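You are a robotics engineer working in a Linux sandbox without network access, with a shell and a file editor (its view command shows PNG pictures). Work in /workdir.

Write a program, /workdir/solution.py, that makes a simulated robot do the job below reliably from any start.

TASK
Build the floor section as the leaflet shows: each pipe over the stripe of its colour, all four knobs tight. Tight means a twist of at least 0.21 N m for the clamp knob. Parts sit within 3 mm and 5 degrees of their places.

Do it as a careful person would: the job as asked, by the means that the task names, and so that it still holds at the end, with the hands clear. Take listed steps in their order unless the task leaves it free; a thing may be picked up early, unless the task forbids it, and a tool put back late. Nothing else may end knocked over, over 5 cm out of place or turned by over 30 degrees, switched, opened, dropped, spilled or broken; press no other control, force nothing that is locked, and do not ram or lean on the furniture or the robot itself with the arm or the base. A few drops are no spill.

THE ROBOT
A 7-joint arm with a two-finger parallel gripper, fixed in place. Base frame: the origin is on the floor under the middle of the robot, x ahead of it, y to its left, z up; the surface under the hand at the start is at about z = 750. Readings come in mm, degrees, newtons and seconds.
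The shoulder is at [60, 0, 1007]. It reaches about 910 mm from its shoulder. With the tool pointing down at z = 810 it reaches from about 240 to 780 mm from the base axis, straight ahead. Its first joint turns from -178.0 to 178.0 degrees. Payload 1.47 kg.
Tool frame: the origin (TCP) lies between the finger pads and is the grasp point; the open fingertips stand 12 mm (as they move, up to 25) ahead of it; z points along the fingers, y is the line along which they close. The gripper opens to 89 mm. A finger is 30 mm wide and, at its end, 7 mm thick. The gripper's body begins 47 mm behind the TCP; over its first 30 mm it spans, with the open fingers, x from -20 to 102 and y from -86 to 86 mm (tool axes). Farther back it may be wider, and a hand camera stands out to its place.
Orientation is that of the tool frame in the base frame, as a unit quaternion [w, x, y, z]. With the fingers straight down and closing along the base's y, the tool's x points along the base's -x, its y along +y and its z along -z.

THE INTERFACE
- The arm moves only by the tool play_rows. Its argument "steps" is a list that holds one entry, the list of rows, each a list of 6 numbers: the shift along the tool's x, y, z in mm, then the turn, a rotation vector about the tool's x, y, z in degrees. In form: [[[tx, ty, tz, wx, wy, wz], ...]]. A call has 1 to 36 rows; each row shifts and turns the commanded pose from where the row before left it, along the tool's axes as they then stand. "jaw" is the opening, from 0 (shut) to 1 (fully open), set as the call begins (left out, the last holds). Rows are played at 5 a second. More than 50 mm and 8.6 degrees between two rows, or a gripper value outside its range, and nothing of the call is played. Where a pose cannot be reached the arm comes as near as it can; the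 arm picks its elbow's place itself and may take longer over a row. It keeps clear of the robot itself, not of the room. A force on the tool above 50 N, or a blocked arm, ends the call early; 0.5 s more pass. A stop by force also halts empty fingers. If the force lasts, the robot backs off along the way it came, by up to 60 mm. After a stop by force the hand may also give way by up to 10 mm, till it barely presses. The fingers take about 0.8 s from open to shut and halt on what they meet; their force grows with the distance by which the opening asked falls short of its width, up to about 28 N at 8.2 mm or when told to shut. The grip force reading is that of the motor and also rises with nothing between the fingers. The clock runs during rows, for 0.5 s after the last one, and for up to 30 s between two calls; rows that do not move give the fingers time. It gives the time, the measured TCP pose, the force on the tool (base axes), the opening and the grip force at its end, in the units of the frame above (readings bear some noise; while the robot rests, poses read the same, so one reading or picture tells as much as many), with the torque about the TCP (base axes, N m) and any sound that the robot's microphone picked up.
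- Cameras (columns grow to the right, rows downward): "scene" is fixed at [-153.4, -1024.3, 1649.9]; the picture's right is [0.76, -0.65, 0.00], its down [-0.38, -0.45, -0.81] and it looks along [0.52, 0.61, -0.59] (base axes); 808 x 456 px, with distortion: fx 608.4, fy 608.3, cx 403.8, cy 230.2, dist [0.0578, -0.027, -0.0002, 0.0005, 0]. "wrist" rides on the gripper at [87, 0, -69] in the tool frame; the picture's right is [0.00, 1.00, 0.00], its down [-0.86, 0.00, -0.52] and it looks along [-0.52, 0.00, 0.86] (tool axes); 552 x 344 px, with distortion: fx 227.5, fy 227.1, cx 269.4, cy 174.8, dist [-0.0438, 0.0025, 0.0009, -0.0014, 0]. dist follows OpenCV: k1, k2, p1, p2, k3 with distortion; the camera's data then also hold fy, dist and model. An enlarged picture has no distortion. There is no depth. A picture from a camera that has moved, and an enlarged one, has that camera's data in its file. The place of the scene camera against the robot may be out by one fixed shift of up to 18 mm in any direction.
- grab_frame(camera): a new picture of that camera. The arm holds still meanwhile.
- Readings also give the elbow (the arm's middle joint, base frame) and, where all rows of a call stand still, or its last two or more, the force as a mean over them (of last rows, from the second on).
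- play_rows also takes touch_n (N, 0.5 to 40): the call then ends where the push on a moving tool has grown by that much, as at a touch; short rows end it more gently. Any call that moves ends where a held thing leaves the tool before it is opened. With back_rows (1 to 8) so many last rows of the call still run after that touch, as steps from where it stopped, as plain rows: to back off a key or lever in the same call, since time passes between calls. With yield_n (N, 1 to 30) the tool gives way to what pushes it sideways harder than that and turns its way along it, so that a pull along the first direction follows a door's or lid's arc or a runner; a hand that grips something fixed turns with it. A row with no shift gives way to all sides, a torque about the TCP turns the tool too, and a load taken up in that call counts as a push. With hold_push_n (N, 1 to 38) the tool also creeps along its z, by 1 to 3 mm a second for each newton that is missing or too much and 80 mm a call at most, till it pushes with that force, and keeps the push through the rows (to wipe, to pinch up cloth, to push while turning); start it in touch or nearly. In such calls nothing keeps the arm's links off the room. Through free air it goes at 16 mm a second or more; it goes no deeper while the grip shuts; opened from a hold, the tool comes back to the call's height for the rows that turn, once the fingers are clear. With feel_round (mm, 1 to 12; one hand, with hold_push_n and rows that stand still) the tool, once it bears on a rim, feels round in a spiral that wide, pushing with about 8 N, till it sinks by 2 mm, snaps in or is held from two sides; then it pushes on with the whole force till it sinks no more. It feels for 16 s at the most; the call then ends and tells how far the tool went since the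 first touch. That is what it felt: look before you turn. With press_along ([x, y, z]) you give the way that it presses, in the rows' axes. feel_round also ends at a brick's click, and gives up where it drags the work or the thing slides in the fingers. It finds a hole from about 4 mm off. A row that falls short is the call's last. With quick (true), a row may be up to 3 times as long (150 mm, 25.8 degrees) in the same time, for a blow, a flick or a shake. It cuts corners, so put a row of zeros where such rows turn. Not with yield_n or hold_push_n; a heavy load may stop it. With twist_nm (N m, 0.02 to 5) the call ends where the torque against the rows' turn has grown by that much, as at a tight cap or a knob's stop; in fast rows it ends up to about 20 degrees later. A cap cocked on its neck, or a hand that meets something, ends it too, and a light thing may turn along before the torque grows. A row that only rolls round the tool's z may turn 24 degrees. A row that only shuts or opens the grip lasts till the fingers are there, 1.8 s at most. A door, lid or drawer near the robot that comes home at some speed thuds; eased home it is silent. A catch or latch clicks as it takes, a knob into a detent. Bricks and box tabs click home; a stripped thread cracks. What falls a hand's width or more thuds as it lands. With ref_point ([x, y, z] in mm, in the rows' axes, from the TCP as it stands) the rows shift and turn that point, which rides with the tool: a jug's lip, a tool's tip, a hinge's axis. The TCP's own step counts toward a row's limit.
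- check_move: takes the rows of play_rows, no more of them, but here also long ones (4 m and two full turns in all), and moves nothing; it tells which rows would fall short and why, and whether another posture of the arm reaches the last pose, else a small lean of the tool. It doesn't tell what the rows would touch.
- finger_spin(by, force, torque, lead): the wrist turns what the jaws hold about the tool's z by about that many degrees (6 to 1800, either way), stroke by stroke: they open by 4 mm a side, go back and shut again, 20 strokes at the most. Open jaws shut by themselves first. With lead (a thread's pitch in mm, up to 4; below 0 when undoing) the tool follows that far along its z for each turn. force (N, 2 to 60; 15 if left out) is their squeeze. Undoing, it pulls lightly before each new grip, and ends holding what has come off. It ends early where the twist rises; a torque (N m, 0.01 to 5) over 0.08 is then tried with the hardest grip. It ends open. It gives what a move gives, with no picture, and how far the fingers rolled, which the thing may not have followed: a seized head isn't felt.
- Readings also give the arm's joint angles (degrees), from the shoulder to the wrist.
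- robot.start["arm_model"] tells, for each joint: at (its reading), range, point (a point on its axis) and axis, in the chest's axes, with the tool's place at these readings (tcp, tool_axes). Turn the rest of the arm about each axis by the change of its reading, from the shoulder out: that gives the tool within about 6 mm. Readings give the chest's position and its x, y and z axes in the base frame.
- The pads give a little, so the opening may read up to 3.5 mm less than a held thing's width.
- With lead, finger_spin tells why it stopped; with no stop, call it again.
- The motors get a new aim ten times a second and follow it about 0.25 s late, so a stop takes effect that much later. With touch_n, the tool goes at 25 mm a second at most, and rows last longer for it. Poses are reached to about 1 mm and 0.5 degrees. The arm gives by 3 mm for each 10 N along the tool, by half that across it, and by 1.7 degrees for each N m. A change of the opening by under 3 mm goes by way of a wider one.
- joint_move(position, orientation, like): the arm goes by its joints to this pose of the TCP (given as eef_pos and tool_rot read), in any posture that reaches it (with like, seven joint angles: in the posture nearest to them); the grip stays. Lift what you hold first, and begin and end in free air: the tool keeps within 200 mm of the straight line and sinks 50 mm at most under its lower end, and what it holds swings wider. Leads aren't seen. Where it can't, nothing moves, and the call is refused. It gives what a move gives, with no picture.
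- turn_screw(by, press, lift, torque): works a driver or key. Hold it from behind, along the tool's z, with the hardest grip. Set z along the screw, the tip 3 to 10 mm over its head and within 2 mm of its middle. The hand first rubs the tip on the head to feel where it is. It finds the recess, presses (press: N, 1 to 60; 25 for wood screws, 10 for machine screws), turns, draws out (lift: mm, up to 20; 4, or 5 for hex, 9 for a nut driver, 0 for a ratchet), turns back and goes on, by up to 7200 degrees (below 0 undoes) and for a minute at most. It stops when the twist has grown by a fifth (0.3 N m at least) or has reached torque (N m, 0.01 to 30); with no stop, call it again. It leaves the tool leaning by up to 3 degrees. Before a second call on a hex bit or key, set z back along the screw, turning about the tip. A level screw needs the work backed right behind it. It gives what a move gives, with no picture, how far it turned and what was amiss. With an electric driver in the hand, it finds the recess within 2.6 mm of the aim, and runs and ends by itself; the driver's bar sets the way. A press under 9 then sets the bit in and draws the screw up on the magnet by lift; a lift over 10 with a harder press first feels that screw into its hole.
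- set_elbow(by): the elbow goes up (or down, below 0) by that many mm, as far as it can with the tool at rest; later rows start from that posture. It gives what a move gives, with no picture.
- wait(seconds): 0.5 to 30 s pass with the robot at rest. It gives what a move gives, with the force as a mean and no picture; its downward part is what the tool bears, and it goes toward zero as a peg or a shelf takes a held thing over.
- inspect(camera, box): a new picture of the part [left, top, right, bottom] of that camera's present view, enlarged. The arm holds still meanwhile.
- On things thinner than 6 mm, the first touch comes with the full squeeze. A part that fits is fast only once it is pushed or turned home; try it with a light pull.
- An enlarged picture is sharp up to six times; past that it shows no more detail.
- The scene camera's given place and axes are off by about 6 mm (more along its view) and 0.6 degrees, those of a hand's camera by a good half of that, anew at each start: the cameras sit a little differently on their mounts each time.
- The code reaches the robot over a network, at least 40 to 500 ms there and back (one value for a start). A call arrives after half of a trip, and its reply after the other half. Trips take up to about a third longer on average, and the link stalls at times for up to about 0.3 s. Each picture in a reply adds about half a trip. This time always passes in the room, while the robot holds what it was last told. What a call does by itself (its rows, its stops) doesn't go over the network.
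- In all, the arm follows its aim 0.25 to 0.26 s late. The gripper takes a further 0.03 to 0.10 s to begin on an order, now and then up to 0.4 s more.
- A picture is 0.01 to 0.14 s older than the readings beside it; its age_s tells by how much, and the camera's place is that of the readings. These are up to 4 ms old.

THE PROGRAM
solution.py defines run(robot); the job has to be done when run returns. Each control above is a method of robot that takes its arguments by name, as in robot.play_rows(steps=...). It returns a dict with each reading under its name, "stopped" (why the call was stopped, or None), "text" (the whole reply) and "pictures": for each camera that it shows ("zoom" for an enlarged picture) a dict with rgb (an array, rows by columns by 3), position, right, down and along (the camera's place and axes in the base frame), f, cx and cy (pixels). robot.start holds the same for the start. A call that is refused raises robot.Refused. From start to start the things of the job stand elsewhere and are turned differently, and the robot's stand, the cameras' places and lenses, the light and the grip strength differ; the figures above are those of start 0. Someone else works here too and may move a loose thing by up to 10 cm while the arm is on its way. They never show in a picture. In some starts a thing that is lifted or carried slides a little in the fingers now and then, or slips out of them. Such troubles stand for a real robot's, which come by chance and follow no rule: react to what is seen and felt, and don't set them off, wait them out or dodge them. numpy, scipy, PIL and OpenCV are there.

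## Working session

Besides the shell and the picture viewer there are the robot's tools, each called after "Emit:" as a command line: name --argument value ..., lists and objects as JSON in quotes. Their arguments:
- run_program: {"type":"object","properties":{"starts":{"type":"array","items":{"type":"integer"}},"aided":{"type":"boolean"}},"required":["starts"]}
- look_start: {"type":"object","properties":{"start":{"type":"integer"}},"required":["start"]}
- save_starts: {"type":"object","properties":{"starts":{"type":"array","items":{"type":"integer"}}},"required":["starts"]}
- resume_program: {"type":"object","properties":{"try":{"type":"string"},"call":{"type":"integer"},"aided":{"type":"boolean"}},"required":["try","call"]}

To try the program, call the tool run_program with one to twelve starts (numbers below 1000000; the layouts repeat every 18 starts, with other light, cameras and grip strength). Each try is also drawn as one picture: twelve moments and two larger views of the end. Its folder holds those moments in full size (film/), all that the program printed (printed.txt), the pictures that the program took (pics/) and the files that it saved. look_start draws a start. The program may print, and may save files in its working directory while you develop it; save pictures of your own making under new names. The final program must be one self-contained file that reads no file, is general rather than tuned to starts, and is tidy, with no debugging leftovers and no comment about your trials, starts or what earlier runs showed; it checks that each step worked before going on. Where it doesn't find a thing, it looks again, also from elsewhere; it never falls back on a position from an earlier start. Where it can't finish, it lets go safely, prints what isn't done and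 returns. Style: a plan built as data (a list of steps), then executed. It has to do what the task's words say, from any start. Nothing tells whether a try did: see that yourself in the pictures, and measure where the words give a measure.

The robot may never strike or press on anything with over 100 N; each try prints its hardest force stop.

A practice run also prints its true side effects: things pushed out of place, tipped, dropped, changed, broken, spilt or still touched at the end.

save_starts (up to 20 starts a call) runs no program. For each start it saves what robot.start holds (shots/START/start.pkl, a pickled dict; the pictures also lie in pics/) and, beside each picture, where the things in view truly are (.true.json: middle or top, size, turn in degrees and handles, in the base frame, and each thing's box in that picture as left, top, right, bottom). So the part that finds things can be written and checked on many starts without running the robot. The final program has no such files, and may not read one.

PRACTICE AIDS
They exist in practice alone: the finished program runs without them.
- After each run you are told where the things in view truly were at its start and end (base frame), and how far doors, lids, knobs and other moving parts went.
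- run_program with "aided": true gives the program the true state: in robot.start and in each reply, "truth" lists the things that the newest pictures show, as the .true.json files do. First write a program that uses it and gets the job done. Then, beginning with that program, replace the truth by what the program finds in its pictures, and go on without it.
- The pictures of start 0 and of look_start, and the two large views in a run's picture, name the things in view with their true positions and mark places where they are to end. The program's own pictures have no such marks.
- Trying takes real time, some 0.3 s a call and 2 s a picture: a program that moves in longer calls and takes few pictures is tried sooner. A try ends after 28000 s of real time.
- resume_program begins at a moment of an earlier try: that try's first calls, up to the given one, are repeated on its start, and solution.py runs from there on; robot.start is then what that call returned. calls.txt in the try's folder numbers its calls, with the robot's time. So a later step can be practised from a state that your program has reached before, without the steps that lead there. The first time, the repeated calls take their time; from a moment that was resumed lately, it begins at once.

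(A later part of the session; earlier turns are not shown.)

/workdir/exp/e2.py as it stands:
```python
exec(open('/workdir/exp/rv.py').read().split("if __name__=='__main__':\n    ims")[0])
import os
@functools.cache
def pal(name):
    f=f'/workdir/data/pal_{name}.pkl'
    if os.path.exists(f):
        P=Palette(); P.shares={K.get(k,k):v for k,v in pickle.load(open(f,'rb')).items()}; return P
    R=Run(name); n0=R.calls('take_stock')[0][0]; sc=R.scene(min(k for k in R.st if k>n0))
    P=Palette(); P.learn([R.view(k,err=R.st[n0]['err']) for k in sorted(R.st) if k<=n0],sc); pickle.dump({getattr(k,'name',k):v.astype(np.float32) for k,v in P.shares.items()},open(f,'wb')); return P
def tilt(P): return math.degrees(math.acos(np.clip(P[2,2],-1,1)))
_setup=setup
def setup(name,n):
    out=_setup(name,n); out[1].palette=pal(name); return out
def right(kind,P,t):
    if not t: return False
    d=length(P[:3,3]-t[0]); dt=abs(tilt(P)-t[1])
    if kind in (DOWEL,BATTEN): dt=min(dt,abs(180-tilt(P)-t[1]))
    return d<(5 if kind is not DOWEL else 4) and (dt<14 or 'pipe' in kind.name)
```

```bash
cd /workdir; cat src/50_rig.py
```

```text
# ----------------------------------------------------------------------------- moving and looking

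class Rig:
    """The arm with its camera and with what it holds."""

    def __init__(self, robot):
        self.robot, self.arm = robot, Arm(robot)
        self.scene = Scene(self.arm.chain.shoulder)
        self.planner = Planner(self.arm.chain, self.scene)
        picture = robot.start["pictures"]["wrist"]
        self.frame_size = np.array(picture["rgb"].shape[1::-1])
        self.mount_error = np.zeros(6)
        self.mount = frame(CAMERA, self.arm.pose[:3, :3].T @ camera_axes(picture))
        self.focal, self.centre = picture["f"], np.array([picture["cx"], picture["cy"]])
        self.held = None  # a part, with its pose in the tool's axes

    def hold(self, part):
        self.held = part
        half = np.divide(part.kind.size, 2) if part else None
        self.planner.load = apply(part.pose, shell(-half, half, 20)) if part else np.zeros((0, 3))

    def free_move(self, rows, opening=None):
        if rows and not self.arm.play(rows, opening):
            raise Trouble(self.arm.stopped)
        if self.held and self.arm.opening < 3:
            raise Trouble("the fingers are empty")

    def rise(self):
        """Straight up to where the hand may travel."""
        arm = self.arm
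        if self.planner.raised(arm.aim)[2, 3] > arm.aim[2, 3] + 1:
            way = UP if self.held else way_out(arm.aim)
            loose, clear = shifted(arm.aim, way * 6), shifted(arm.aim, way * 20)
            self.free_move(between(arm.aim, loose, 3) + [clear] + between(clear, self.planner.raised(clear), 30))
        if not arm.aim_known or abs(arm.joints[2]) > 25:
            arm.jump(arm.aim)

    def travel(self, goal, opening=None):
        """To the raised pose above the goal, where the hand comes to rest."""
        self.rise()
        goal = self.planner.raised(goal)
        self.free_move(self.planner.route(self.arm.aim, goal) + [goal] * 2, opening)

    def lower(self, goal, guarded, force=4.0):
        """Down to the goal, feeling for a touch over the last `guarded` mm. Tells how far above it a touch came, or 0."""
        arm = self.arm
        gate = shifted(goal, way_out(goal) * np.clip(arm.aim[2, 3] - goal[2, 3], 0, min(guarded, 20)))
        above = frame([*gate[:2, 3], min(arm.aim[2, 3], goal[2, 3] + guarded)], goal[:3, :3])
        if arm.aim[2, 3] > above[2, 3] + 1:
            self.free_move(between(arm.aim, above, 25))
        rows = [pose for a, b in ((arm.aim, above), (above, gate), (gate, goal)) for pose in between(a, b, 4, 1)]
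        if not arm.play(rows, touch_n=force) and "force on the tool" not in arm.stopped:
            raise Trouble(arm.stopped)
        return arm.pose[2, 3] - goal[2, 3] if arm.stopped else 0.0

    def press(self, z, force):
        """Straight down to the height z or to a touch, slowly at first."""
        arm = self.arm
        end = frame([*arm.aim[:2, 3], z], arm.aim[:3, :3])
        slow = shifted(arm.aim, -UP * min(7.5, arm.aim[2, 3] - z))
        if not arm.play(between(arm.aim, slow, 1.5) + between(slow, end, 3), touch_n=force) and "force on the tool" not in arm.stopped:
            raise Trouble(arm.stopped)

    def shoot(self, points, bare=True):
        """An enlarged picture of the points; with `bare`, the fingers and their load are blanked out."""
        seen = apply(inverse(self.arm.pose @ self.mount), points)
        spots = np.clip(seen[:, :2] / np.maximum(seen[:, 2:], 1) * self.focal + self.centre, 0, self.frame_size)
        low, high = spots.min(axis=0) - 4, spots.max(axis=0) + 4
        size = self.frame_size * np.clip(((high - low) / self.frame_size).max(), 1 / 6, 1)
        corner = np.clip((low + high - size) / 2, 0, self.frame_size - size)
        reply = self.robot.inspect(camera="wrist", box=[int(value) for value in (*corner, *(corner + size))])
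        picture = reply["pictures"]["zoom"]
        tool = frame(self.arm.pose[:3, 3], camera_axes(picture) @ self.mount[:3, :3].T)
        view = View(dict(picture, position=apply(tool, CAMERA)), self.mount_error)  # in the frame of the arm's readings
        view.tool = tool
        if bare:
            for low, high in finger_blocks(self.arm.opening):
                view.blank(apply(view.tool, corners(np.subtract(low, 1.5), np.add(high, 1.5))))
            if self.held:
                view.blank(apply(view.tool, self.held.box(3).corners))
        return view

    def look(self, points, distance, heading=None, aslant=0):
        """Goes where the camera sees the points from that distance and takes a picture; None if it can't."""
        middle = (points.min(axis=0) + points.max(axis=0)) / 2
        heading = self.arm.chain.bearing(middle) if heading is None else heading
        pose = self.planner.viewpoint(middle, distance, heading, aslant)
        if pose is None:
            return None
        self.travel(pose)
        return self.shoot(points)

    def look_over(self, place, distance, headings, aslant=0):
        """Wide views round a place, from these sides."""
        views, patch = [], ring(distance * 0.44, np.clip(place[2], self.scene.floor + 15, self.scene.floor + 60), place[:2])
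        for heading in headings:
            try:
                views.append(self.look(patch, distance, heading, aslant))
            except Trouble as trouble:
                print(f"a view is left out: {trouble}")
        return [view for view in views if view]

    def look_round(self, place, distance):
        """Views of a place from straight above and from four sides."""
        bearing, side = self.arm.chain.bearing(place), 1 if self.arm.chain.polar(self.arm.aim)[3] < 0 else -1
        views = self.look_over(place, distance, bearing - side * np.array([140, 55]), 22)
        views += self.look_over(place, distance, [bearing])
        return views + self.look_over(place, distance, bearing + side * np.array([55, 140]), 22)


# ----------------------------------------------------------------------------- the survey

def viewing_distance(kind):
    return max(200, 1.2 * kind.size[0] + 20)


def calibrate(views, base):
    """The error of the camera's mount and the pose of the base that fit all the views which show the base."""
    fits = [(view, locate([view], BASE, base, [14, 14, 0, 0, 0, 2], [1.5, 1.5, 1, 1, 1, 1], freedom=[9, 9, 9, 0, 0, 3]))
            for view in views]
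    fits = [(view, fit.pose) for view, fit in fits if fit.count > 150 and fit.support > 0.7]
    if len(fits) < 3:
        raise Trouble("too few views show the base")
    error = np.zeros(6)

    def errors(values, traces):
        for view in views:
            view.correct(values[:6])
        pose = nudged(base, np.r_[values[6:8], 0, 0, 0, values[8]])
        return np.concatenate([misfit(view, pose, traced) + values[9] for (view, _), traced in zip(fits, traces)]
                              + [values[:3] / 3, values[3:6] / 0.35])

    for reach in (1.5, 1, 1):
        traces = [trace(view, BASE, pose, reach) for view, pose in fits]
        values = least_squares(errors, np.r_[error, np.zeros(4)], args=(traces,), loss="soft_l1", f_scale=0.5).x
        if np.median(np.abs(errors(values, traces))) > 0.5:
            raise Trouble("the views of the base do not agree")
        error, base = values[:6], nudged(base, np.r_[values[6:8], 0, 0, 0, values[8]])
        fits = [(view, base) for view, _ in fits]
    return error, base


class Surveyor:
    """Finds the base, the leaflet and the loose parts."""

    def __init__(self, rig):
        self.rig, self.scene = rig, rig.scene
        self.rounds = 0

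    def begin(self):
        rig, arm, scene = self.rig, self.rig.arm, self.scene
        rig.free_move(between(arm.aim, frame([*arm.aim[:2, 3], TABLE + 350], arm.aim[:3, :3]), 45))
        arm.jump(frame([400, 20, TABLE + 365], pointing(0, 12)))
        views = [self.find_base()]
        self.find_leaflet()
        views += rig.look_over(scene.base[:3, 3] - 11 * UP, 260, arm.chain.bearing(scene.base[:3, 3]) + np.array([115, -115, 0]))
        self.feel_base()
        self.calibrate_camera(views)
        views += self.table_views()
        self.calibrate_camera(views)
        self.take_stock(views)

    def find_base(self):
        top = TABLE + BASE_THICKNESS
        for place in np.array([(470, 20, top), (470, 200, top), (470, -200, top), (580, 0, top), (360, 0, top)]):
            for view in self.rig.look_over(place, 430, [0]):
                fits = [locate([view], STRIPES, pose, [5, 5, 0, 0, 0, 2], [1] * 6, freedom=[9, 9, 9, 0, 0, 3])
                        for pose in Chart([view], place[:2] - 260, place[:2] + 260).matches(STRIPES, top, 360, 5)]
                best = max(fits, key=lambda fit: fit.support * (fit.count > 220), default=None)
                if best and best.support > 0.7:
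                    self.scene.base = level([*best.pose[:2, 3], top], yaw_of(best.pose))
                    return view
        raise Trouble("the base is not to be seen")

    def find_leaflet(self):
        """The leaflet stands behind the base; till it is seen, that whole strip is kept clear of."""
        scene = self.scene
        guess = level([scene.base[0, 3] + 150, scene.base[1, 3], TABLE])
        scene.set_leaflet(shifted(guess, [20, 0, 0]), 60)
        for distance in (400, 470):
            view = self.rig.look(apply(guess, LEAFLET.bodies[0] * [1, 1.4, 1]), distance, 0)
            fit = view and locate([view], LEAFLET, guess, [70, 110, 0, 0, 0, 16], [6, 6, 1, 1, 1, 2],
                                  freedom=[30, 30, 8, 0, 3, 10])
            if fit and fit.support > 0.35:
                scene.set_leaflet(level([*fit.pose[:2, 3], TABLE], yaw_of(fit.pose)), 6)
                return

    def feel_base(self):
        """Finds the height of the base, and so that of the table, by a touch."""
        rig, scene = self.rig, self.scene
        bearing = rig.arm.chain.bearing(scene.base[:3, 3])
        touch = frame(scene.base[:3, 3] + UP * (tip_length(0) - 12), pointing(bearing + wrap(yaw_of(scene.base) - bearing, 90)))
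        rig.travel(touch, 0)
        if not rig.lower(touch, 26, 3):
            raise Trouble("the base is not felt where it is seen")
        scene.base[2, 3] = rig.arm.pose[2, 3] - tip_length(0)
        scene.floor = scene.base[2, 3] - BASE_THICKNESS

    def calibrate_camera(self, views):
        self.rig.mount_error, self.scene.base = calibrate(views, self.scene.base)

    def table_views(self):
        """Looks over the whole table within reach, each time from somewhat different places."""
        scene, chain, middle = self.scene, self.rig.arm.chain, self.scene.base[1, 3]
        share, farther = [(0, 0), (0.5, 60), (-0.3, -50)][self.rounds % 3]
        self.rounds += 1
        views = []
        for radius, reach, count, heading in ((680, -54, 8, 0), (460, 62, 7, 0), (250, -60, 5, 100)):
            for bearing in np.linspace(reach, -reach, count) + share * 2 * reach / count + middle / 12:
                place = chain.from_polar([radius + farther, bearing, scene.floor, 0, 0, 0])[:3, 3]
                if clearance(place[None], scene.leaflet)[0] > 20:
                    views += self.rig.look_over(place, 340, [bearing + heading])
        return views

    def table_chart(self, views, screens):
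        middle = self.scene.base[1, 3]
        return Chart(views, (150, middle - 660), (880, middle + 680), screens)

    def take_stock(self, views):
        scene = self.scene
        chart = self.table_chart(views, scene.leaflet)
        colours = np.concatenate([view.colour(chart.cells(scene.floor)[::5, ::5]).reshape(-1, 3) for view in views])
        scene.table_colour = np.nanmedian(colours - colours.mean(axis=1, keepdims=True), axis=0)
        scene.add_missing(views, chart, PIPES)
        for blocks, lines in FIXTURES:
            scene.fixtures += Finder(views, scene).fixture(blocks, lines, self.table_chart(views, scene.boxes()))
        scene.add_missing(views, chart)
        scene.loose = [part for part in scene.loose if part.sure]
        scene.learn(views)
        scene.add_missing(views, chart)
        self.confirm()
        scene.learn(views)

    def look_again(self, place, distance):
        views = self.rig.look_round(place, distance)
        self.scene.review(views, Chart(views, place[:2] - 0.75 * distance, place[:2] + 0.75 * distance, self.scene.leaflet))

    def confirm(self):
        """Finds anew, from closer by, the parts that have fallen over or were not seen clearly."""
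        scene = self.scene
        for _ in range(6):
            part = next((part for part in scene.loose if not part.sure), None)
            if part is None:
                return
            scene.loose.remove(part)
            self.look_again(part.pose[:3, 3], min(viewing_distance(part.kind) + 20, 350))
            found = [other for other in scene.of_kind(part.kind) if apart(other.pose, part.pose) < 60]
            for other in found:
                other.sure = True
            scene.refuted += [] if found else [part]

    def search(self, place, distance=330):
        """Looks at all that lies round a place."""
        self.look_again(place, distance)
        self.confirm()

    def hunt(self, kind):
        """Looks for a part of that kind round the base and then all over the table."""
        scene = self.scene
        for x in (-90, 90):
            self.search(apply(scene.base, [x, 0, 0]), 280)
            if scene.of_kind(kind):
                return
        views = self.table_views()
        scene.review(views, self.table_chart(views, scene.leaflet))
        self.confirm()

    def track_base(self):
        """Fits the base anew as seen from here. If it isn't where it was, it is sought round about (then False)."""
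        scene = self.scene
        look, view = scene.section_look(), self.rig.shoot(scene.base_box().corners)
        fit = locate([view], look, scene.base, [4, 4, 0, 0, 0, 2], [1, 1, 1, 1, 1, 0.5], screens=scene.boxes())
        if fit.support < 0.45 or fit.count < 40:
            views = self.rig.look_over(scene.base[:3, 3], 400, [-70, 70])
            for spans, steps in (([120, 120, 0, 0, 0, 36], [5, 5, 1, 1, 1, 2]), ([4, 4, 0, 0, 0, 2], [1, 1, 1, 1, 1, 0.5])):
                fit = locate(views, look, scene.base, spans, steps, screens=scene.section())
                former, scene.base = scene.base, fit.pose
            if fit.support < 0.45:
                scene.base = former
                raise Trouble("the base is not to be made out")
            return False
        scene.base = fit.pose
        return True
```

```bash
cd /workdir; cat src/30_parts.py; cat src/00_head.py
```

```text
# ----------------------------------------------------------------------------- the kit

TABLE = 750.0  # roughly; the true height is felt
BASE_THICKNESS = 26.0
STUD_HEIGHT = 91.0
JOIST_ROWS = (-125.0, 0.0, 125.0)
HOLES = [(x, y) for x in JOIST_ROWS for y in (60.0, -60.0)]
BATTEN_ROWS = (68.0, -68.0)
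STUDS = [(x, y) for y in BATTEN_ROWS for x in (-60.0, 60.0)]
STRIPE_ROWS = (-18.0, 18.0)  # red, blue


def cylinder(radius, half, chamfer=0.0):
    return np.vstack([ring(r, s * z) for r, z in ((radius, half - chamfer), (radius - chamfer, half)) for s in (-1, 1)])


def knob_rim(z, inset=0.0):
    angle = np.radians(np.add.outer(np.arange(0, 360, 60), [-14, -7, 0, 7, 14]).ravel())
    radius = np.tile([15.9, 16.75, 17.0, 16.75, 15.9], 6) - inset
    return np.c_[radius * np.cos(angle), radius * np.sin(angle), 0 * angle + z]


def turned(*vectors):
    """The pose after these turns, each about the axes that the one before has left."""
    return frame(rotation=functools.reduce(np.matmul, map(turn, vectors), np.eye(3)))


def faces(lines, *poses):
    return [line.placed(pose) for pose in poses for line in lines]


def slab(x, y, z, *tints):
    return Line(rectangle(-x, x, -y, y, z), *tints)


def bores(radius, z, middles):
    return [Line(ring(radius, z, middle, 16)[::-1]) for middle in middles]


def stripes(*tints):
    return [Line(rectangle(-100, 100, y - 6, y + 6, 0), tint, tint) for y, tint in zip(STRIPE_ROWS, tints)]


AS_IT_IS, OVER = turned(), turned([180, 0, 0])
SIDES = turned([90, 0, 0]), turned([0, 0, 180], [90, 0, 0])
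ENDS = turned([0, 90, 0]), turned([0, -90, 0])
RESTS = AS_IT_IS, OVER, *SIDES, *ENDS

STRIPES = Look(stripes(RUDDY, BLUISH), spacing=3.0)
BASE = Look(stripes(-GREEN, -GREEN) + [slab(150, 95, 0, PALE)] + bores(6.2, 0, HOLES))
HOLE = Look([Line(ring(6.2, -2, count=32)[::-1])])  # in the axes of a seated dowel
LEAFLET = Look(bodies=[np.array([[x, y, z] for x, z in ((0, 0), (150, 260)) for y in (-210, 210)], float)], tint=BLUISH)

JOIST_TOP = [Line(rectangle(a, b, -18.7, 18.7, 31.5), PALE, PALE) for a, b in ((-92.4, -26.6), (-9.4, 9.4), (26.6, 92.4))]
JOIST_SIDE = Line(np.array([[x, y, 19] for x, y in [
    (-92.5, -31), (92.5, -31), (92.5, 31), (26.6, 31), (26.6, 14.5), (9.4, 14.5), (9.4, 31),
    (-9.4, 31), (-9.4, 14.5), (-26.6, 14.5), (-26.6, 31), (-92.5, 31), (-92.5, -31)]]))
JOIST_FACES = (JOIST_TOP + faces([JOIST_SIDE], *SIDES) + faces([slab(31, 18.7, 93)], *ENDS)
               + faces([slab(92.4, 18.7, 31.5)] + bores(6.2, 31.5, [(-60, 0), (60, 0)]), OVER))
GUARD_TOP = [slab(39.8, 21.6, 9.25)]
GUARD_LEGS = [Line(rectangle(x, x + 12, y, y + 2.5, 9.25)) for x in (-40, 28) for y in (-22, 19.5)]
GUARD_BODIES = [corners((-40, -22, 6.75), (40, 22, 9.25))] + [corners((x, y, -9.25), (x + 12, y + 2.5, 6.75))
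                                                              for x in (-40, 28) for y in (-22, 19.5)]
GUARD_END = Line(np.array([[x, y, 40] for x, y in [(-9.25, -22), (9.25, -22), (9.25, -19.5), (-6.75, -19.5), (-6.75, 19.5),
                                                   (9.25, 19.5), (9.25, 22), (-9.25, 22), (-9.25, -22)]]))
GUARD_FACES = (GUARD_TOP + faces([slab(39.8, 21.6, -7.5)] + GUARD_LEGS, OVER)
               + faces([GUARD_END], ENDS[0], turned([0, 0, 180]) @ ENDS[0]))
BATTEN_TOP = [slab(149.7, 24.75, 9, RUDDY)] + bores(5.5, 9, [(-60, 0), (60, 0)])
BATTEN_FACES = faces(BATTEN_TOP, AS_IT_IS, OVER) + faces([slab(149.7, 8.75, 25)], *SIDES)
KNOB_BODIES = [np.vstack([knob_rim(9.6, 1.5), knob_rim(8.1), knob_rim(-1.2), knob_rim(-2.6, 1.5)]), cylinder(10, 4) - 6 * UP]
KNOB_RING = [Line(ring(6.2, 10, count=20), PALE, PALE), Line(ring(4.05, 10, count=12)[::-1], PALE, PALE)]


@dataclass(eq=False)
class Kind:
    """A kind of part. Its axes: z up as it stands in the section, x along its greatest width."""
    name: str
    size: tuple
    shade: tuple            # (tint, least, most): its colour against the table's
    look: Look              # as it stands upright
    all_round: Look = None  # as it lies any way, if that is another
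    strips: tuple = ()      # its long faces: (width, their height over its middle, its turn when they face up)
    round: bool = False     # about its z
    depth: float = 12.0     # how far the fingertips reach down its sides
    offsets: tuple = (0,)   # where along it the fingers may take hold, the best first
    entry: float = 18.0     # how far above its seat it first meets the section
    drop: float = 0.0       # how far above its seat it may be let go
    rolls: tuple = (0,)     # how far the hand may roll about its x to take it
    ends: tuple = ()        # the offsets that serve when it has fallen over, if those are others
    stopover: tuple = ()    # the turn from upright in which it is set down if one move can't right it

    def box(self, pose, margin=0.0):
        half = np.divide(self.size, 2) + margin
        return (Rod if self in PIPES else Box)(pose, -half, half)

    def points(self):
        """Points on its outside."""
        half = np.divide(self.size, 2)
        return np.vstack(self.look.bodies) if self.round else shell(-half, half, 8)

    def bodies(self):
        """The convex pieces that it is made of, the main one first."""
        half = np.divide(self.size, 2)
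        return GUARD_BODIES if self is GUARD else self.look.bodies or [corners(-half, half)]

    def skin(self):
        """Points spread evenly over its faces, and their normals, each as long as half the area that it stands for."""
        hulls, random, count = [ConvexHull(body) for body in self.bodies], np.random.default_rng(0), 120
        triangles = np.concatenate([hull.points[hull.simplices] for hull in hulls])
        areas = np.linalg.norm(np.cross(triangles[:, 1] - triangles[:, 0], triangles[:, 2] - triangles[:, 0]), axis=1) / 2
        chosen = random.choice(len(areas), 30 * count, p=areas / areas.sum())
        points = (random.dirichlet([1, 1, 1], len(chosen))[..., None] * triangles[chosen]).sum(axis=1)
        normals = np.concatenate([hull.equations[:, :3] for hull in hulls])[chosen]
        order = np.lexsort([points[:, np.argmax(self.size)], np.abs(normals).argmax(axis=1)])[15::30]
        return points[order], normals[order] * areas.sum() / count / 2

    def twins(self, pose):
        """The pose, and those in which the part has much the same outline."""
        flip = frame([0, 0, np.ptp(self.bodies[0][:, 2]) + 2 * self.bodies[0][:, 2].min()]) @ OVER
        spins = [AS_IT_IS, turned([0, 0, 30])] if self is KNOB else [AS_IT_IS]
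        return [pose @ side @ spin for side in ([AS_IT_IS, flip] if self in (JOIST, GUARD, KNOB) else [AS_IT_IS]) for spin in spins]

    def plain(self, pose):
        """Of the poses that are all one for this kind, the one that is nearest to upright."""
        if self in (DOWEL, BATTEN) and pose[2, 2] < 0:
            pose = pose @ OVER
        if self in PIPES:
            return pose @ turned([math.degrees(math.atan2(-pose[2, 1], pose[2, 2])), 0, 0])
        if self is DOWEL or (self is KNOB and abs(pose[2, 2]) < 0.95):
            spin, step = math.degrees(math.atan2(pose[2, 1], pose[2, 0])), 60 if self is KNOB else 1e-6
            return pose @ turned([0, 0, spin - wrap(spin - 90, step) - 90])
        return pose

    def turns(self):
        """The turns after which it sits in the same way."""
        yaws = range(0, 360, 15 if self.round else 180)
        return [turned([0, 0, yaw], [flip, 0, 0]) for flip in ((0, 180) if self in (DOWEL, BATTEN) else (0,)) for yaw in yaws]


DOWEL = Kind("dowel", (10, 10, 40), (WOODY, 0.2, 1.3), Look(bodies=[cylinder(4.8, 20, 1)], tint=WOODY, spacing=2.0),
             strips=[(9.6, 0, ENDS[0])], round=True, depth=17, offsets=(11, -11, 0, 18, -18), drop=7)
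JOIST = Kind("joist", (186, 38, 63), (WOODY, 0.03, 0.7), Look(JOIST_TOP, tint=PALE), Look(JOIST_FACES, either=True, spacing=5.0),
             strips=[(37.4, 31.5, AS_IT_IS), (37.4, 31.5, OVER), (62, 19, SIDES[0]), (62, 19, turned([-90, 0, 0]))],
             depth=28, offsets=(0, 35, -35, 65, -65), entry=22, stopover=(0, 90, 0))
RED_PIPE, BLUE_PIPE = PIPES = [
    Kind(name, (320, 16, 16), (tint, 0.6, 9), Look(bodies=[cylinder(8, 160)[:, ::-1]], tint=tint, spacing=3.0),
         strips=[(16, 0, AS_IT_IS)], offsets=(74, -74, 48, -48, 140, -140), entry=17, rolls=(0, 12, -12, 24, -24))
    for name, tint in (("red pipe", RUDDY), ("blue pipe", BLUISH))]
GUARD = Kind("guard", (80, 44, 18.5), (WOODY, -1, 0.3), Look(GUARD_TOP, either=True, spacing=3.0),
             Look(GUARD_FACES, either=True, spacing=3.0), strips=[(43.2, 9.25, AS_IT_IS), (43.2, -7.5, OVER)],
             depth=5, offsets=(0, 20, -20), entry=17, drop=2.5, ends=(32, -32), stopover=(0, 88, 0))
BATTEN = Kind("batten", (300, 50, 18), (RUDDY, 0.2, 1.0), Look(BATTEN_TOP, tint=RUDDY, spacing=5.0),
              Look(BATTEN_FACES, either=True, spacing=5.0), strips=[(49.5, 9, AS_IT_IS), (17.5, 25, SIDES[0])],
              offsets=(0, 25, -25, 90, -90), entry=28, stopover=(55, 0, 0))
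KNOB = Kind("knob", (33, 33, 20), (LIGHT, -9, -0.4), Look(KNOB_RING, KNOB_BODIES, -LIGHT, spacing=2.0),
            round=True, entry=10, drop=7.5, stopover=(90, 0, 0))
KIT = {RED_PIPE: 1, BLUE_PIPE: 1, JOIST: 3, BATTEN: 2, GUARD: 3, KNOB: 4, DOWEL: 6}

# The dowel holder and the pipe rest: their blocks, measured from the middle of their tops, and their other lines.
FIXTURES = [([((-92, -18, -20), (92, 18, 0))], bores(5.8, 0, [(x, 0) for x in range(-75, 76, 30)])),
            ([((-102, -6, -16), (102, 6, -11))] + [((x - 8, low, -16), (x + 8, high, 0)) for x in (-110, 110)
                                                   for low, high in ((-40, -33), (-13.5, 13.5), (33, 40))], [])]


@dataclass(eq=False)
class Part:
    kind: Kind
    pose: np.ndarray
    sure: bool = True  # whether it was seen clearly

    def box(self, margin=0.0):
        return self.kind.box(self.pose, margin)

    def upright(self):
        return self.pose[2, 2] > 0.995

    def look(self):
        return self.kind.look if self.upright() else self.kind.all_round or self.kind.look

    def lies_under(self, box):
        half, rising = np.multiply(self.kind.size, 0.38), np.abs(self.pose[2, :3]).argmax()
        low, high = -half, half.copy()
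        low[rising] = high[rising] = self.kind.size[rising] / 2 * np.sign(self.pose[2, rising])
        top = apply(self.pose, shell(low, high, 8))
        return min(box.distance(top + UP * rise).min() for rise in range(0, 60, 10)) < -1.5


@dataclass(eq=False)
class Step:
    """Does one thing with the part that belongs in a seat, a pose in the axes of the base's top face."""
    action: str
    name: str
    kind: Kind = None
    seat: np.ndarray = None


def leaflet_plan():
    """The steps of the leaflet, in its order."""
    stages = [(DOWEL, [level([x, y, 2]) for x, y in HOLES]),
              (JOIST, [level([x, 0, 31.5], 90) for x in JOIST_ROWS]),
              (RED_PIPE, [level([0, STRIPE_ROWS[0], 54])]),
              (BLUE_PIPE, [level([0, STRIPE_ROWS[1], 54])]),
              (GUARD, [level([x, 0, 56], 90) for x in JOIST_ROWS]),
              (BATTEN, [level([0, y, 72]) for y in BATTEN_ROWS]),
              (KNOB, [level([x, y, 91]) for x, y in STUDS])]
    steps = [Step("fit", f"{kind.name} {number}", kind, seat) for kind, seats in stages for number, seat in enumerate(seats, 1)]
    steps += [Step("tighten", step.name, step.kind, step.seat) for step in steps if step.kind is KNOB]
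    return steps + [Step("inspect", "the section")]
"""Builds the floor section: dowels, joists, pipes, guards, battens and clamp knobs.

The hand camera is calibrated on the stripes of the base, the table is surveyed, and a plan
(a list of steps, one for each part) is built and carried out. Lengths are mm, angles degrees.
"""
import collections
import copy
import functools
import itertools
import math
from dataclasses import dataclass, field

import cv2
import numpy as np
from scipy.ndimage import gaussian_filter
from scipy.optimize import least_squares
from scipy.spatial import ConvexHull
from scipy.spatial.transform import Rotation

UP = np.array([0.0, 0.0, 1.0])


class Trouble(Exception):
    """An attempt went wrong; the message says what was seen or felt."""


# ----------------------------------------------------------------------------- geometry

def frame(position=(0, 0, 0), rotation=np.eye(3)):
    result = np.eye(4)
    result[:3, :3], result[:3, 3] = rotation, position
    return result


def turn(vector):
    """The rotation matrix of a rotation vector in degrees."""
    return cv2.Rodrigues(np.radians(np.asarray(vector, float)))[0]


def turns(vectors):
    """The same for an array of vectors."""
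    return Rotation.from_rotvec(vectors.reshape(-1, 3), degrees=True).as_matrix().reshape(vectors.shape + (3,))


def turn_of(rotation):
    return Rotation.from_matrix(rotation).as_rotvec(degrees=True)


def level(position, yaw=0.0):
    return frame(position, turn([0, 0, yaw]))


def pointing(heading, tilt=0.0):
    """Tool axes: fingers down, camera toward `heading`, leaning by `tilt` toward the camera."""
    return turn([0, 0, heading]) @ np.diag([1.0, -1.0, -1.0]) @ turn([0, tilt, 0])


def shifted(pose, vector):
    return frame(pose[:3, 3] + vector, pose[:3, :3])


def apply(pose, points):
    return np.asarray(points, float) @ pose[:3, :3].T + pose[:3, 3]


def inverse(pose):
    return frame(-pose[:3, 3] @ pose[:3, :3], pose[:3, :3].T)


def yaw_of(pose):
    return math.degrees(math.atan2(pose[1, 0], pose[0, 0]))


def wrap(angle, period=360.0):
    return (angle + period / 2) % period - period / 2


def length(vector):
    return float(np.linalg.norm(vector))


def unit(vectors):
    return vectors / np.maximum(np.linalg.norm(vectors, axis=-1, keepdims=True), 1e-9)


def apart(a, b):
    """The horizontal distance between two poses."""
    return length(a[:2, 3] - b[:2, 3])


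def corners(low, high):
    return np.array(list(itertools.product(*zip(low, high))), float)


def ring(radius, z, middle=(0, 0), count=24):
    """A closed anticlockwise circle."""
    angle = np.linspace(0, 2 * math.pi, count + 1)
    return np.c_[middle[0] + radius * np.cos(angle), middle[1] + radius * np.sin(angle), 0 * angle + z]


def rectangle(x0, x1, y0, y1, z):
    """A closed anticlockwise rectangle."""
    return np.array([[x0, y0, z], [x1, y0, z], [x1, y1, z], [x0, y1, z], [x0, y0, z]], float)


def shell(low, high, spacing):
    """Points all over the faces of a block."""
    lines = [np.linspace(a, b, math.ceil((b - a) / spacing) + 1) for a, b in zip(low, high)]
    grid = np.stack(np.meshgrid(*lines), axis=-1).reshape(-1, 3)
    return grid[((grid == low) | (grid == high)).any(axis=1)]


class Box:
    """A solid block, from `low` to `high` in the axes of `pose`."""

    def __init__(self, pose, low, high):
        self.pose = pose @ frame(np.add(low, high) / 2)
        self.half = np.subtract(high, low) / 2
        self.corners = apply(pose, corners(low, high))
        self.low, self.high = self.bounds = np.array([self.corners.min(axis=0), self.corners.max(axis=0)])
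        self.back = inverse(self.pose)

    def distance(self, points):
        """Signed distances of points from the surface."""
        out = np.abs(apply(self.back, points)) - self.half
        return np.linalg.norm(np.maximum(out, 0), axis=-1) + np.minimum(out.max(axis=-1), 0)

    def entry(self, eye, rays, margin=0.0):
        """After how many of its lengths each ray from the eye enters the box; infinite where it misses."""
        start, half = apply(self.back, eye), np.maximum(self.half + margin, 0)
        one, two = ((side * half - start) / (rays @ self.pose[:3, :3] + 1e-9) for side in (-1, 1))
        enter, leave = np.minimum(one, two).max(axis=-1), np.maximum(one, two).min(axis=-1)
        return np.where((enter < leave) & (leave > 0), enter, np.inf)


class Rod(Box):
    """The same, rounded about its x."""

    def distance(self, points):
        local = apply(self.back, points)
        return np.maximum(np.abs(local[..., 0]) - self.half[0], np.linalg.norm(local[..., 1:], axis=-1) - self.half[1])


def among(boxes, points, margin=0.0):
    """The boxes that reach into the space round the points."""
    if not len(boxes) or not len(points):
        return []
    bounds = np.array([box.bounds for box in boxes])
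    near = (bounds[:, 0] < points.max(axis=0) + margin) & (bounds[:, 1] > points.min(axis=0) - margin)
    return list(itertools.compress(boxes, near.all(axis=1)))


def hidden(eye, points, boxes):
    """Which of the points the boxes hide from the eye."""
    result = np.zeros(len(points), bool)
    for box in among(boxes, np.vstack([points, eye])):
        result |= box.entry(eye, points - eye) < 0.99
    return result


def clearance(points, boxes, most=25.0):
    """How far each point is from the nearest of the boxes, up to `most`."""
    least = np.full(len(points), float(most))
    for box in among(boxes, points, most):
        near = ((points > box.low - most) & (points < box.high + most)).all(axis=1)
        least[near] = np.minimum(least[near], box.distance(points[near]))
    return least
```

```bash
cd /workdir; cat exp/sm.py; cat exp/pl.py; cat exp/rep.py; cat exp/cr.py; cat exp/log.py
```

```text
# compact story of a run: python3 exp/sm.py NNN [starts]
import sys,glob,re
for d in sorted(glob.glob(f'/workdir/runs/{sys.argv[1]}_start*'),key=lambda s:int(s.split('start')[1])):
    if len(sys.argv)>2 and d.split('start')[1] not in sys.argv[2:]: continue
    out=[]; nrev=0; last=None
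    for l in open(d+'/log.txt'):
        m=re.match(r'#(\d+) t(\d+) (\w+) (.*)',l)
        if not m: continue
        n,t,w,r=m.groups()
        if w=='review': nrev+=1; continue
        if w=='DROPPED': s='DROP '+re.sub(r'\.\d','',r)
        elif w=='set_down': s='set'
        elif w=='PRINT' and r.endswith(': done'):
            if last is None: continue
            s='OK '+r[4:-6]
        elif w=='PRINT' and 'harness' not in r:
            s=re.sub(r'stopped in row \d+: the held thing left the tool.*','SLIP',r)[:60].replace('the part','part').replace('fit ','')
        else: continue
        if nrev: out.append(f'{nrev}rev'); nrev=0
        if out and out[-1].endswith(s): continue
        out.append(f'#{n} {s}'); last=None if s.startswith('OK') else 1
    print('==',d.split('/')[-1],f't{t}','; '.join(out))
exec(open('/workdir/exp/e2.py').read())
def planner(name,n):
    R=Run(name); n=max(k for k in R.st if k<=n); sc=R.scene(n)
    if n in [a for a,_ in R.calls('review')]:
        R,sc,views,chart=setup(name,n); sc.review(views,chart)
    start=pickle.load(open('/workdir/shots/%d/start.pkl'%(int(name.split('start')[1])%18),'rb'))
    return R,sc,Planner(Chain(start),sc)
import sys,glob,pickle,json,re,types
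sys.path.insert(0,'/workdir/exp')
from vis0 import load
exec(''.join(open(f).read() for f in sorted(glob.glob(__import__("os").environ.get("SRC","/workdir/src")+"/*.py"))))
np.set_printoptions(suppress=True,linewidth=200,precision=1)
K={k.name:k for k in KIT}; PLAN=leaflet_plan()
def vec(s): return np.array([float(x) for x in re.findall(r'-?\d+\.?\d*(?:e-?\d+)?',s)])
def tw(v): return frame(v[:3],turn(v[3:]))
def wt(T): return np.r_[T[:3,3],turn_of(T[:3,:3])]
class Run:
    def __init__(s,name):
        s.dir='/workdir/runs/'+name; s.st=pickle.load(open(s.dir+'/state.pkl','rb'))
        s.F=dict(zip(sorted(s.st),sorted(glob.glob(s.dir+'/pics/*zoom.png') or glob.glob('/workdir/data/'+name+'/*zoom.png'),key=lambda f:int(f.split('/')[-1].split('_')[0])))); s.log=open(s.dir+'/log.txt').read()
    def calls(s,what): return [(int(n),r) for n,r in re.findall(r'^#(\d+) t\d+ '+what+' (.*)',s.log,re.M)]
    def held(s,n):
        h=s.st[n]['held']; return Part(K[h[0][0]],h[0][1]) if h else None
    def view(s,n,bare=True,err=None):
        S=s.st[n]; p=load(s.F[n]); tool=frame(S['eef'],camera_axes(p)@S['mount'][:3,:3].T)
        v=View(dict(p,position=apply(tool,CAMERA)),S['err'] if err is None else err); v.tool=tool; v.rgb=p['rgb']; v.op=S['op']
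        if bare:
            for low,high in finger_blocks(S['op']): v.blank(apply(tool,corners(np.subtract(low,1.5),np.add(high,1.5))))
            if s.held(n): v.blank(apply(tool,s.held(n).box(3).corners))
        return v
    def scene(s,n):
        S=s.st[n]; sc=Scene(np.array([60.,0,1007])); sc.base,sc.floor,sc.table_colour=S['base'],S['floor'],S['colour']
        sc.leaflet=[Box(p,-h,h) for p,h in S['leaflet']]
        sc.loose=[Part(K[k],p) for k,p in S['loose'] if k in K]; sc.built={st:Part(K[k],p) for k,p in S['built'] for st in [min((x for x in PLAN if x.kind is K[k] and x.action=='fit'),key=lambda x:apart(x.seat,p))]}
        sc.fixtures=[Box(p,-h,h) for p,h in S.get('fixtures',[])]; sc.missed=S.get('missed',[]); sc.taken=[Box(p,-h,h) for p,h in S.get('taken',[])]
        first=next((s.st[k] for k in sorted(s.st) if s.st[k]['loose']),None)
        if first: sc.table_outline=ConvexHull(np.vstack([K[k].box(p).corners[:,:2] for k,p in first['loose'] if k in K])).equations
        if S.get('outline') is not None: sc.table_outline=S['outline']
        return sc
    def truth(s,n,name=''): return [t for t in s.st[n]['truth'] or [] if name in t['name']]
def draw(v,look,pose,col,img=None,screens=()):
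    img=v.rgb.copy() if img is None else img
    pts=look.visible(v,pose,screens)[0]
    for u in v.project(apply(pose,pts)): cv2.circle(img,tuple(np.round(u*16).astype(int)),14,col,-1,cv2.LINE_AA,4)
    return img
def sheet(ims,cols=3,scale=.85,out='/workdir/pics/m.png'):
    ims=[cv2.resize(cv2.copyMakeBorder(i[:347,:552],0,max(0,347-i.shape[0]),0,max(0,552-i.shape[1]),0),None,fx=scale,fy=scale,interpolation=cv2.INTER_AREA) for i in ims]
    while len(ims)%cols: ims.append(0*ims[0])
    cv2.imwrite(out,np.vstack([np.hstack(ims[i:i+cols]) for i in range(0,len(ims),cols)])[...,::-1])
if __name__=='__main__':
    R=Run(sys.argv[1]); ims=[]
    for n in sys.argv[4:]:
        im=R.view(int(n)).rgb.copy(); cv2.putText(im,n,(4,18),0,.6,(255,0,0),2); ims.append(im)
    sheet(ims,int(sys.argv[2]),float(sys.argv[3]))
# crops round a point in the last views: python3 exp/cr.py RUN:call:x,y,z:r[:nviews] ...
exec(open('/workdir/exp/rep.py').read().split("if __name__")[0])
def crop(v,p,r,size=200):
    c=v.project(np.array(p,float)); h=r*v.scale(np.array(p,float)); k=size/(2*h)
    return cv2.warpAffine(v.rgb,np.array([[k,0,size/2-k*c[0]],[0,k,size/2-k*c[1]]]),(size,size),flags=cv2.INTER_CUBIC)
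def tile(rows,out='/workdir/pics/m.png'):
    n=max(map(len,rows)); cv2.imwrite(out,np.vstack([np.hstack(r+[0*r[0]]*(n-len(r))) for r in rows])[...,::-1])
if __name__=='__main__':
    rows=[]
    for a in sys.argv[1:]:
        f=a.split(':'); R=Run(f[0].replace('_','_start')); ns=[k for k in sorted(R.st) if k<=int(f[1])][-int((f+[5])[4]):]
        rows.append([crop(R.view(k),vec(f[2]),float(f[3])) for k in ns]); cv2.putText(rows[-1][0],f[0]+':'+f[1],(2,12),0,.4,(255,0,0),1)
    tile(rows)

# ---- development logging
import re, time as _time, pickle as _pickle
np.set_printoptions(suppress=True,linewidth=200,precision=1)
_STD=('clock','eef_pos','tool_rot','force','moment','opening','grasp_force','joint angles','elbow','chest position','chest axes',"joints allow a turn about the tool's z of",'mean force')
class _Spy:
    def __init__(s,robot): s.r=robot; s.start=robot.start; s.Refused=robot.Refused; s.n=0; s.pic=0; s.clock=0; s.truth=None; s.f=open('log.txt','w'); s.b=None; s.state={}
    def __getattr__(s,name):
        def call(**k):
            s.n+=1
            try: r=getattr(s.r,name)(**k)
            except s.Refused as e:
                s.say(f'REFUSED {name} {e}'); raise
            s.clock=r.get('clock',s.clock)
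            if name=='inspect':
                s.pic+=1; s.truth=r.get('truth'); b=s.b; sc=b.scene
                P=lambda ps:[(p.kind.name,p.pose.copy()) for p in ps]
                s.state[s.n]=dict(eef=b.arm.pose[:3,3].copy(),op=b.arm.opening,mount=b.rig.mount,err=b.rig.mount_error,base=None if sc.base is None else sc.base.copy(),floor=sc.floor,colour=sc.table_colour,
                    leaflet=[(x.pose,x.half) for x in sc.leaflet],loose=P(sc.loose),built=P(sc.built.values()),fixtures=[(x.pose,x.half) for x in sc.fixtures],taken=[(x.pose,x.half) for x in sc.taken],missed=list(sc.missed),outline=sc.table_outline,held=P([b.rig.held] if b.rig.held else []),truth=s.truth)
                _pickle.dump(s.state,open('state.pkl','wb'))
            else:
                extra=[l.replace("the force on the tool changed by as much as was asked; the commanded pose now lies on the row's line, as far along as the tool got",'TOUCH') for l in r['text'].split('\n') if l.split(':')[0] not in _STD and 'stops so far' not in l and not l.startswith('truth')]
                o={a:b for a,b in k.items() if a not in('steps','position','orientation','like')}
                s.f.write(f"   #{s.n} t{s.clock:.0f} {name} {len(k['steps'][0]) if 'steps' in k else ''} {o} {r['eef_pos']} F{r['force']} op{r['opening']} g{r['grasp_force']} {str(extra or '')[:400]}\n"); s.f.flush()
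            return r
        return call
    def say(s,t): s.f.write(f'#{s.n} t{s.clock:.0f} {t}\n'); s.f.flush()
_spy=None
def _tw(T): return np.r_[T[:3,3],turn_of(T[:3,:3])]
def _wrap(cls,name,fmt,always=False):
    old=getattr(cls,name)
    def new(self,*a,**k):
        before=_spy.b and _spy.b.rig.held; r=None; ok=False
        if always: self.debug=None
        try:
            r=old(self,*a,**k); ok=True
            return r
        finally:
            if ok or (always and self.debug):
                _spy.before=before
                try: _spy.say(f'{name} '+fmt(self,r,*a,**k))
                except Exception as e: _spy.say(f'{name} logfail {e!r}')
    setattr(cls,name,new)
_print=print
def print(*a):
    import sys,traceback
    e=sys.exc_info()[1]
    if e is not None and not isinstance(e,(Trouble,_spy.Refused)): _spy.say('CRASH '+traceback.format_exc()); a=('CRASH',str(e)[:60])
    _spy.say('PRINT '+' '.join(map(str,a)))
    if not str(a[0]).endswith(': done'): _print(f'#{_spy.n} t{_spy.clock:.0f}',*a)
def _parts(ps): return ' | '.join(f'{p.kind.name} {p.pose[:3,3]} y{yaw_of(p.pose):.0f} t{math.degrees(math.acos(np.clip(p.pose[2,2],-1,1))):.0f} {p.fit.support if hasattr(p,"fit") else -1:.2f}'+_true(p.kind,p.pose) for p in ps)
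_rev=Scene.review
def _review(s,views,chart):
    before=list(s.loose); built=set(s.built); t=_time.process_time(); _rev(s,views,chart)
    _spy.say(f'review {len(views)} views at {np.add(chart.low,chart.high)/2} r{(chart.high[0]-chart.low[0])/2:.0f} {_time.process_time()-t:.0f}s GONE {[(p.kind.name,p.pose[:3,3].round().tolist()) for p in before if p not in s.loose]} UNBUILT {[x.name for x in built-set(s.built)]} NEW {_parts([p for p in s.loose if p not in before])} MISSING {[k.name for k in KIT if s.missing(k)]}')
Scene.review=_review
def _true(kind,P):
    T=[t for t in _spy.truth or [] if t['name'].endswith(kind.name)]
    if not T: return ''
    t=min(T,key=lambda t:length(P[:3,3]-t['centre'])); return f" TRUE-est {t['centre']-P[:3,3]} tilt {t['tilt']}"
def _hold(s,r,*a):
    still,slid,moved=s.debug; H=_spy.before.pose; T=s.arm.pose
    f=lambda F:f'{F.support:.2f} {(inverse(T)@F.pose)[:3,3]-H[:3,3]} r{turn_of((inverse(T)@F.pose)[:3,:3]@H[:3,:3].T)[1]:.1f}'
    return f'{_spy.before.kind.name} still {f(still)} slid {f(slid)} {"MOVED" if moved else ""}'+_true(_spy.before.kind,T@H)
_wrap(Surveyor,'take_stock',lambda s,r,v:f'fixtures {len(s.scene.fixtures)} '+re.sub(' TRUE[^|]*',' ',_parts(s.scene.loose)))
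_wrap(Builder,'aim_at',lambda s,r,m:f'{m.part.kind.name} sup {s.debug.support:.2f} n {s.debug.count}',True)
_wrap(Scene,'seat_fit',lambda s,r,st,v,*a:f'{st.name} views {len(v)} sup {r.support:.2f} n {r.count} d {_tw(inverse(s.base@st.seat)@r.pose)[[0,1,5]]}')
_sd=Builder.set_down
def _s2(s,spot): _spy.say(f'set_down at {_tw(spot)} tool {s.arm.chain.polar(spot@inverse(s.rig.held.pose))}'); _sd(s,spot)
Builder.set_down=_s2
_wrap(Surveyor,'calibrate_camera',lambda s,r,o:f'{s.rig.mount_error.round(2).tolist()} base {_tw(s.scene.base)}')
_wrap(Surveyor,'track_base',lambda s,r,*a,**k:f'{r} {np.r_[s.scene.base[:2,3],yaw_of(s.scene.base)].round(2).tolist()}')
_wrap(Builder,'take',lambda s,r,m:f'{m.part.kind.name} at {_tw(m.part.pose)} cost {m.cost:.1f} held {_tw(s.rig.held.pose)}'+_true(m.part.kind,m.part.pose))
_wrap(Builder,'check_hold',_hold,True)
_wrap(Arm,'home_in',lambda s,r,g:f'{_tw(inverse(g)@s.pose).round(2).tolist()} aim {_tw(inverse(g)@s.aim)}')
_peck=Builder.peck
def _p(s,g,k):
    if k is DOWEL: _spy.say(f'mark {s.debug[0].support:.2f} n {s.debug[0].count} {(s.debug[0].pose-s.debug[1])[:2,3]}')
    return _peck(s,g,k)
Builder.peck=_p
Builder.note=lambda s,t:_spy.say(t)
_init=Builder.__init__
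def _i(s,r): _init(s,r); _spy.b=s; s.failures=(Exception,)
Builder.__init__=_i
_run=run
def run(robot):
    global _spy
    _spy=_Spy(robot); t=_time.process_time()
    _run(_spy)
    _print('calls',_spy.n,'pics',_spy.pic,'clock',_spy.clock,'cpu',round(_time.process_time()-t))
```

```bash
cd /workdir; python3 exp/sm.py 023 23 26 28 30 32 34 | cut -c1-900
```

```text
== 023_start23 t1440 #160 DROP dowel from [482 257 893]; 2rev; #206 OK dowel 5; 2rev; #228 dowel 6: the hand can't get at part; 2rev; #248 dowel 6: the hand can't get at part; 5rev; #328 dowel 6: no such part is to be seen; 4rev; #400 dowel 6: no such part is to be seen; 6rev; #492 dowel 6: no such part is to be seen; 4rev; #562 dowel 6: no such part is to be seen; 4rev; #632 dowel 6: no such part is to be seen; 3rev; #693 dowel 6: no such part is to be seen; 3rev; #752 dowel 6: no such part is to be seen; #752 SKIPPED dowel 6; #753 Not done: joist 1, joist 2, joist 3, red pip
== 023_start26 t1029 #69 DROP dowel from [589.   66 912]; 4rev; #110 dowel 1: the hand can't get at part; 2rev; #130 dowel 1: the hand can't get at part; 1rev; #140 dowel 1: the hand can't get at part; #160 OK dowel 1; #195 DROP dowel from [539  69 912]; 3rev; #228 dowel 3: the hand can't get at part; #252 OK dowel 3; #278 dowel 5: the spot chosen for a new grip is not bare; 2rev; #299 dowel 5: the hand can't get at part; 2rev; #319 dowel 5: the hand can't get at part; 1rev; #329 dowel 5: the hand can't get at part; 2rev; #349 dowel 5: the hand can't get at part; 1rev; #359 dowel 5: the hand can't get at part; 2rev; #379 dowel 5: the hand can't get at part; 2rev; #399 dowel 5: the hand can't get at part; 3rev; #460 dowel 5: no such part is to be seen; #460 SKIPPED dowel 5; #461 Not done: dowel 6, joist 1, joist 2, joist 3
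== 023_start28 t1767 #159 DROP dowel from [611.  222 912]; 4rev; #204 dowel 5: the hand can't get at part; 2rev; #226 dowel 5: the hand can't get at part; 1rev; #236 dowel 5: the hand can't get at part; #261 OK dowel 5; 3rev; #293 dowel 6: the hand can't get at part; 4rev; #365 dowel 6: no such part is to be seen; 3rev; #427 dowel 6: no such part is to be seen; 4rev; #501 dowel 6: no such part is to be seen; 3rev; #562 dowel 6: no such part is to be seen; 3rev; #626 dowel 6: no such part is to be seen; 4rev; #700 dowel 6: no such part is to be seen; 3rev; #760 dowel 6: no such part is to be seen; 3rev; #824 dowel 6: no such part is to be seen; #825 SKIPPED dowel 6; #826 Not done: joist 1, joist 2, joist 3, red pip
== 023_start30 t1368 #190 DROP dowel from [456.  316 878. ]; 4rev; #232 dowel 6: the hand can't get at part; 2rev; #253 dowel 6: the hand can't get at part; 4rev; #322 dowel 6: no such part is to be seen; 4rev; #390 dowel 6: no such part is to be seen; 4rev; #461 dowel 6: no such part is to be seen; 3rev; #522 dowel 6: no such part is to be seen; 3rev; #580 dowel 6: no such part is to be seen; 3rev; #642 dowel 6: no such part is to be seen; #643 SKIPPED dowel 6; #644 Not done: joist 1, joist 2, joist 3, red pip
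== 023_start32 t922 1rev; #194 DROP dowel from [467 168 895]; 2rev; #218 dowel 6: the spot chosen for a new grip is not bare; 2rev; #238 dowel 6: the hand can't get at part; 2rev; #258 dowel 6: the hand can't get at part; 2rev; #279 dowel 6: the hand can't get at part; 1rev; #289 dowel 6: the hand can't get at part; 3rev; #346 dowel 6: no such part is to be seen; 3rev; #406 dowel 6: no such part is to be seen; 3rev; #466 dowel 6: no such part is to be seen; #466 SKIPPED dowel 6; #467 Not done: joist 1, joist 2, joist 3, red pip
== 023_start34 t1446 1rev; #102 DROP dowel from [328 196 893]; 2rev; #149 OK dowel 2; #205 set; 1rev; #247 OK dowel 5; 2rev; #270 dowel 6: the hand can't get at part; 2rev; #291 dowel 6: the hand can't get at part; 1rev; #303 dowel 6: the hand can't get at part; 3rev; #363 dowel 6: no such part is to be seen; 3rev; #421 dowel 6: no such part is to be seen; 3rev; #480 dowel 6: no such part is to be seen; 3rev; #541 dowel 6: no such part is to be seen; 3rev; #599 dowel 6: no such part is to be seen; 3rev; #658 dowel 6: no such part is to be seen; #658 SKIPPED dowel 6; #659 Not done: joist 1, joist 2, joist 3, red pip
```

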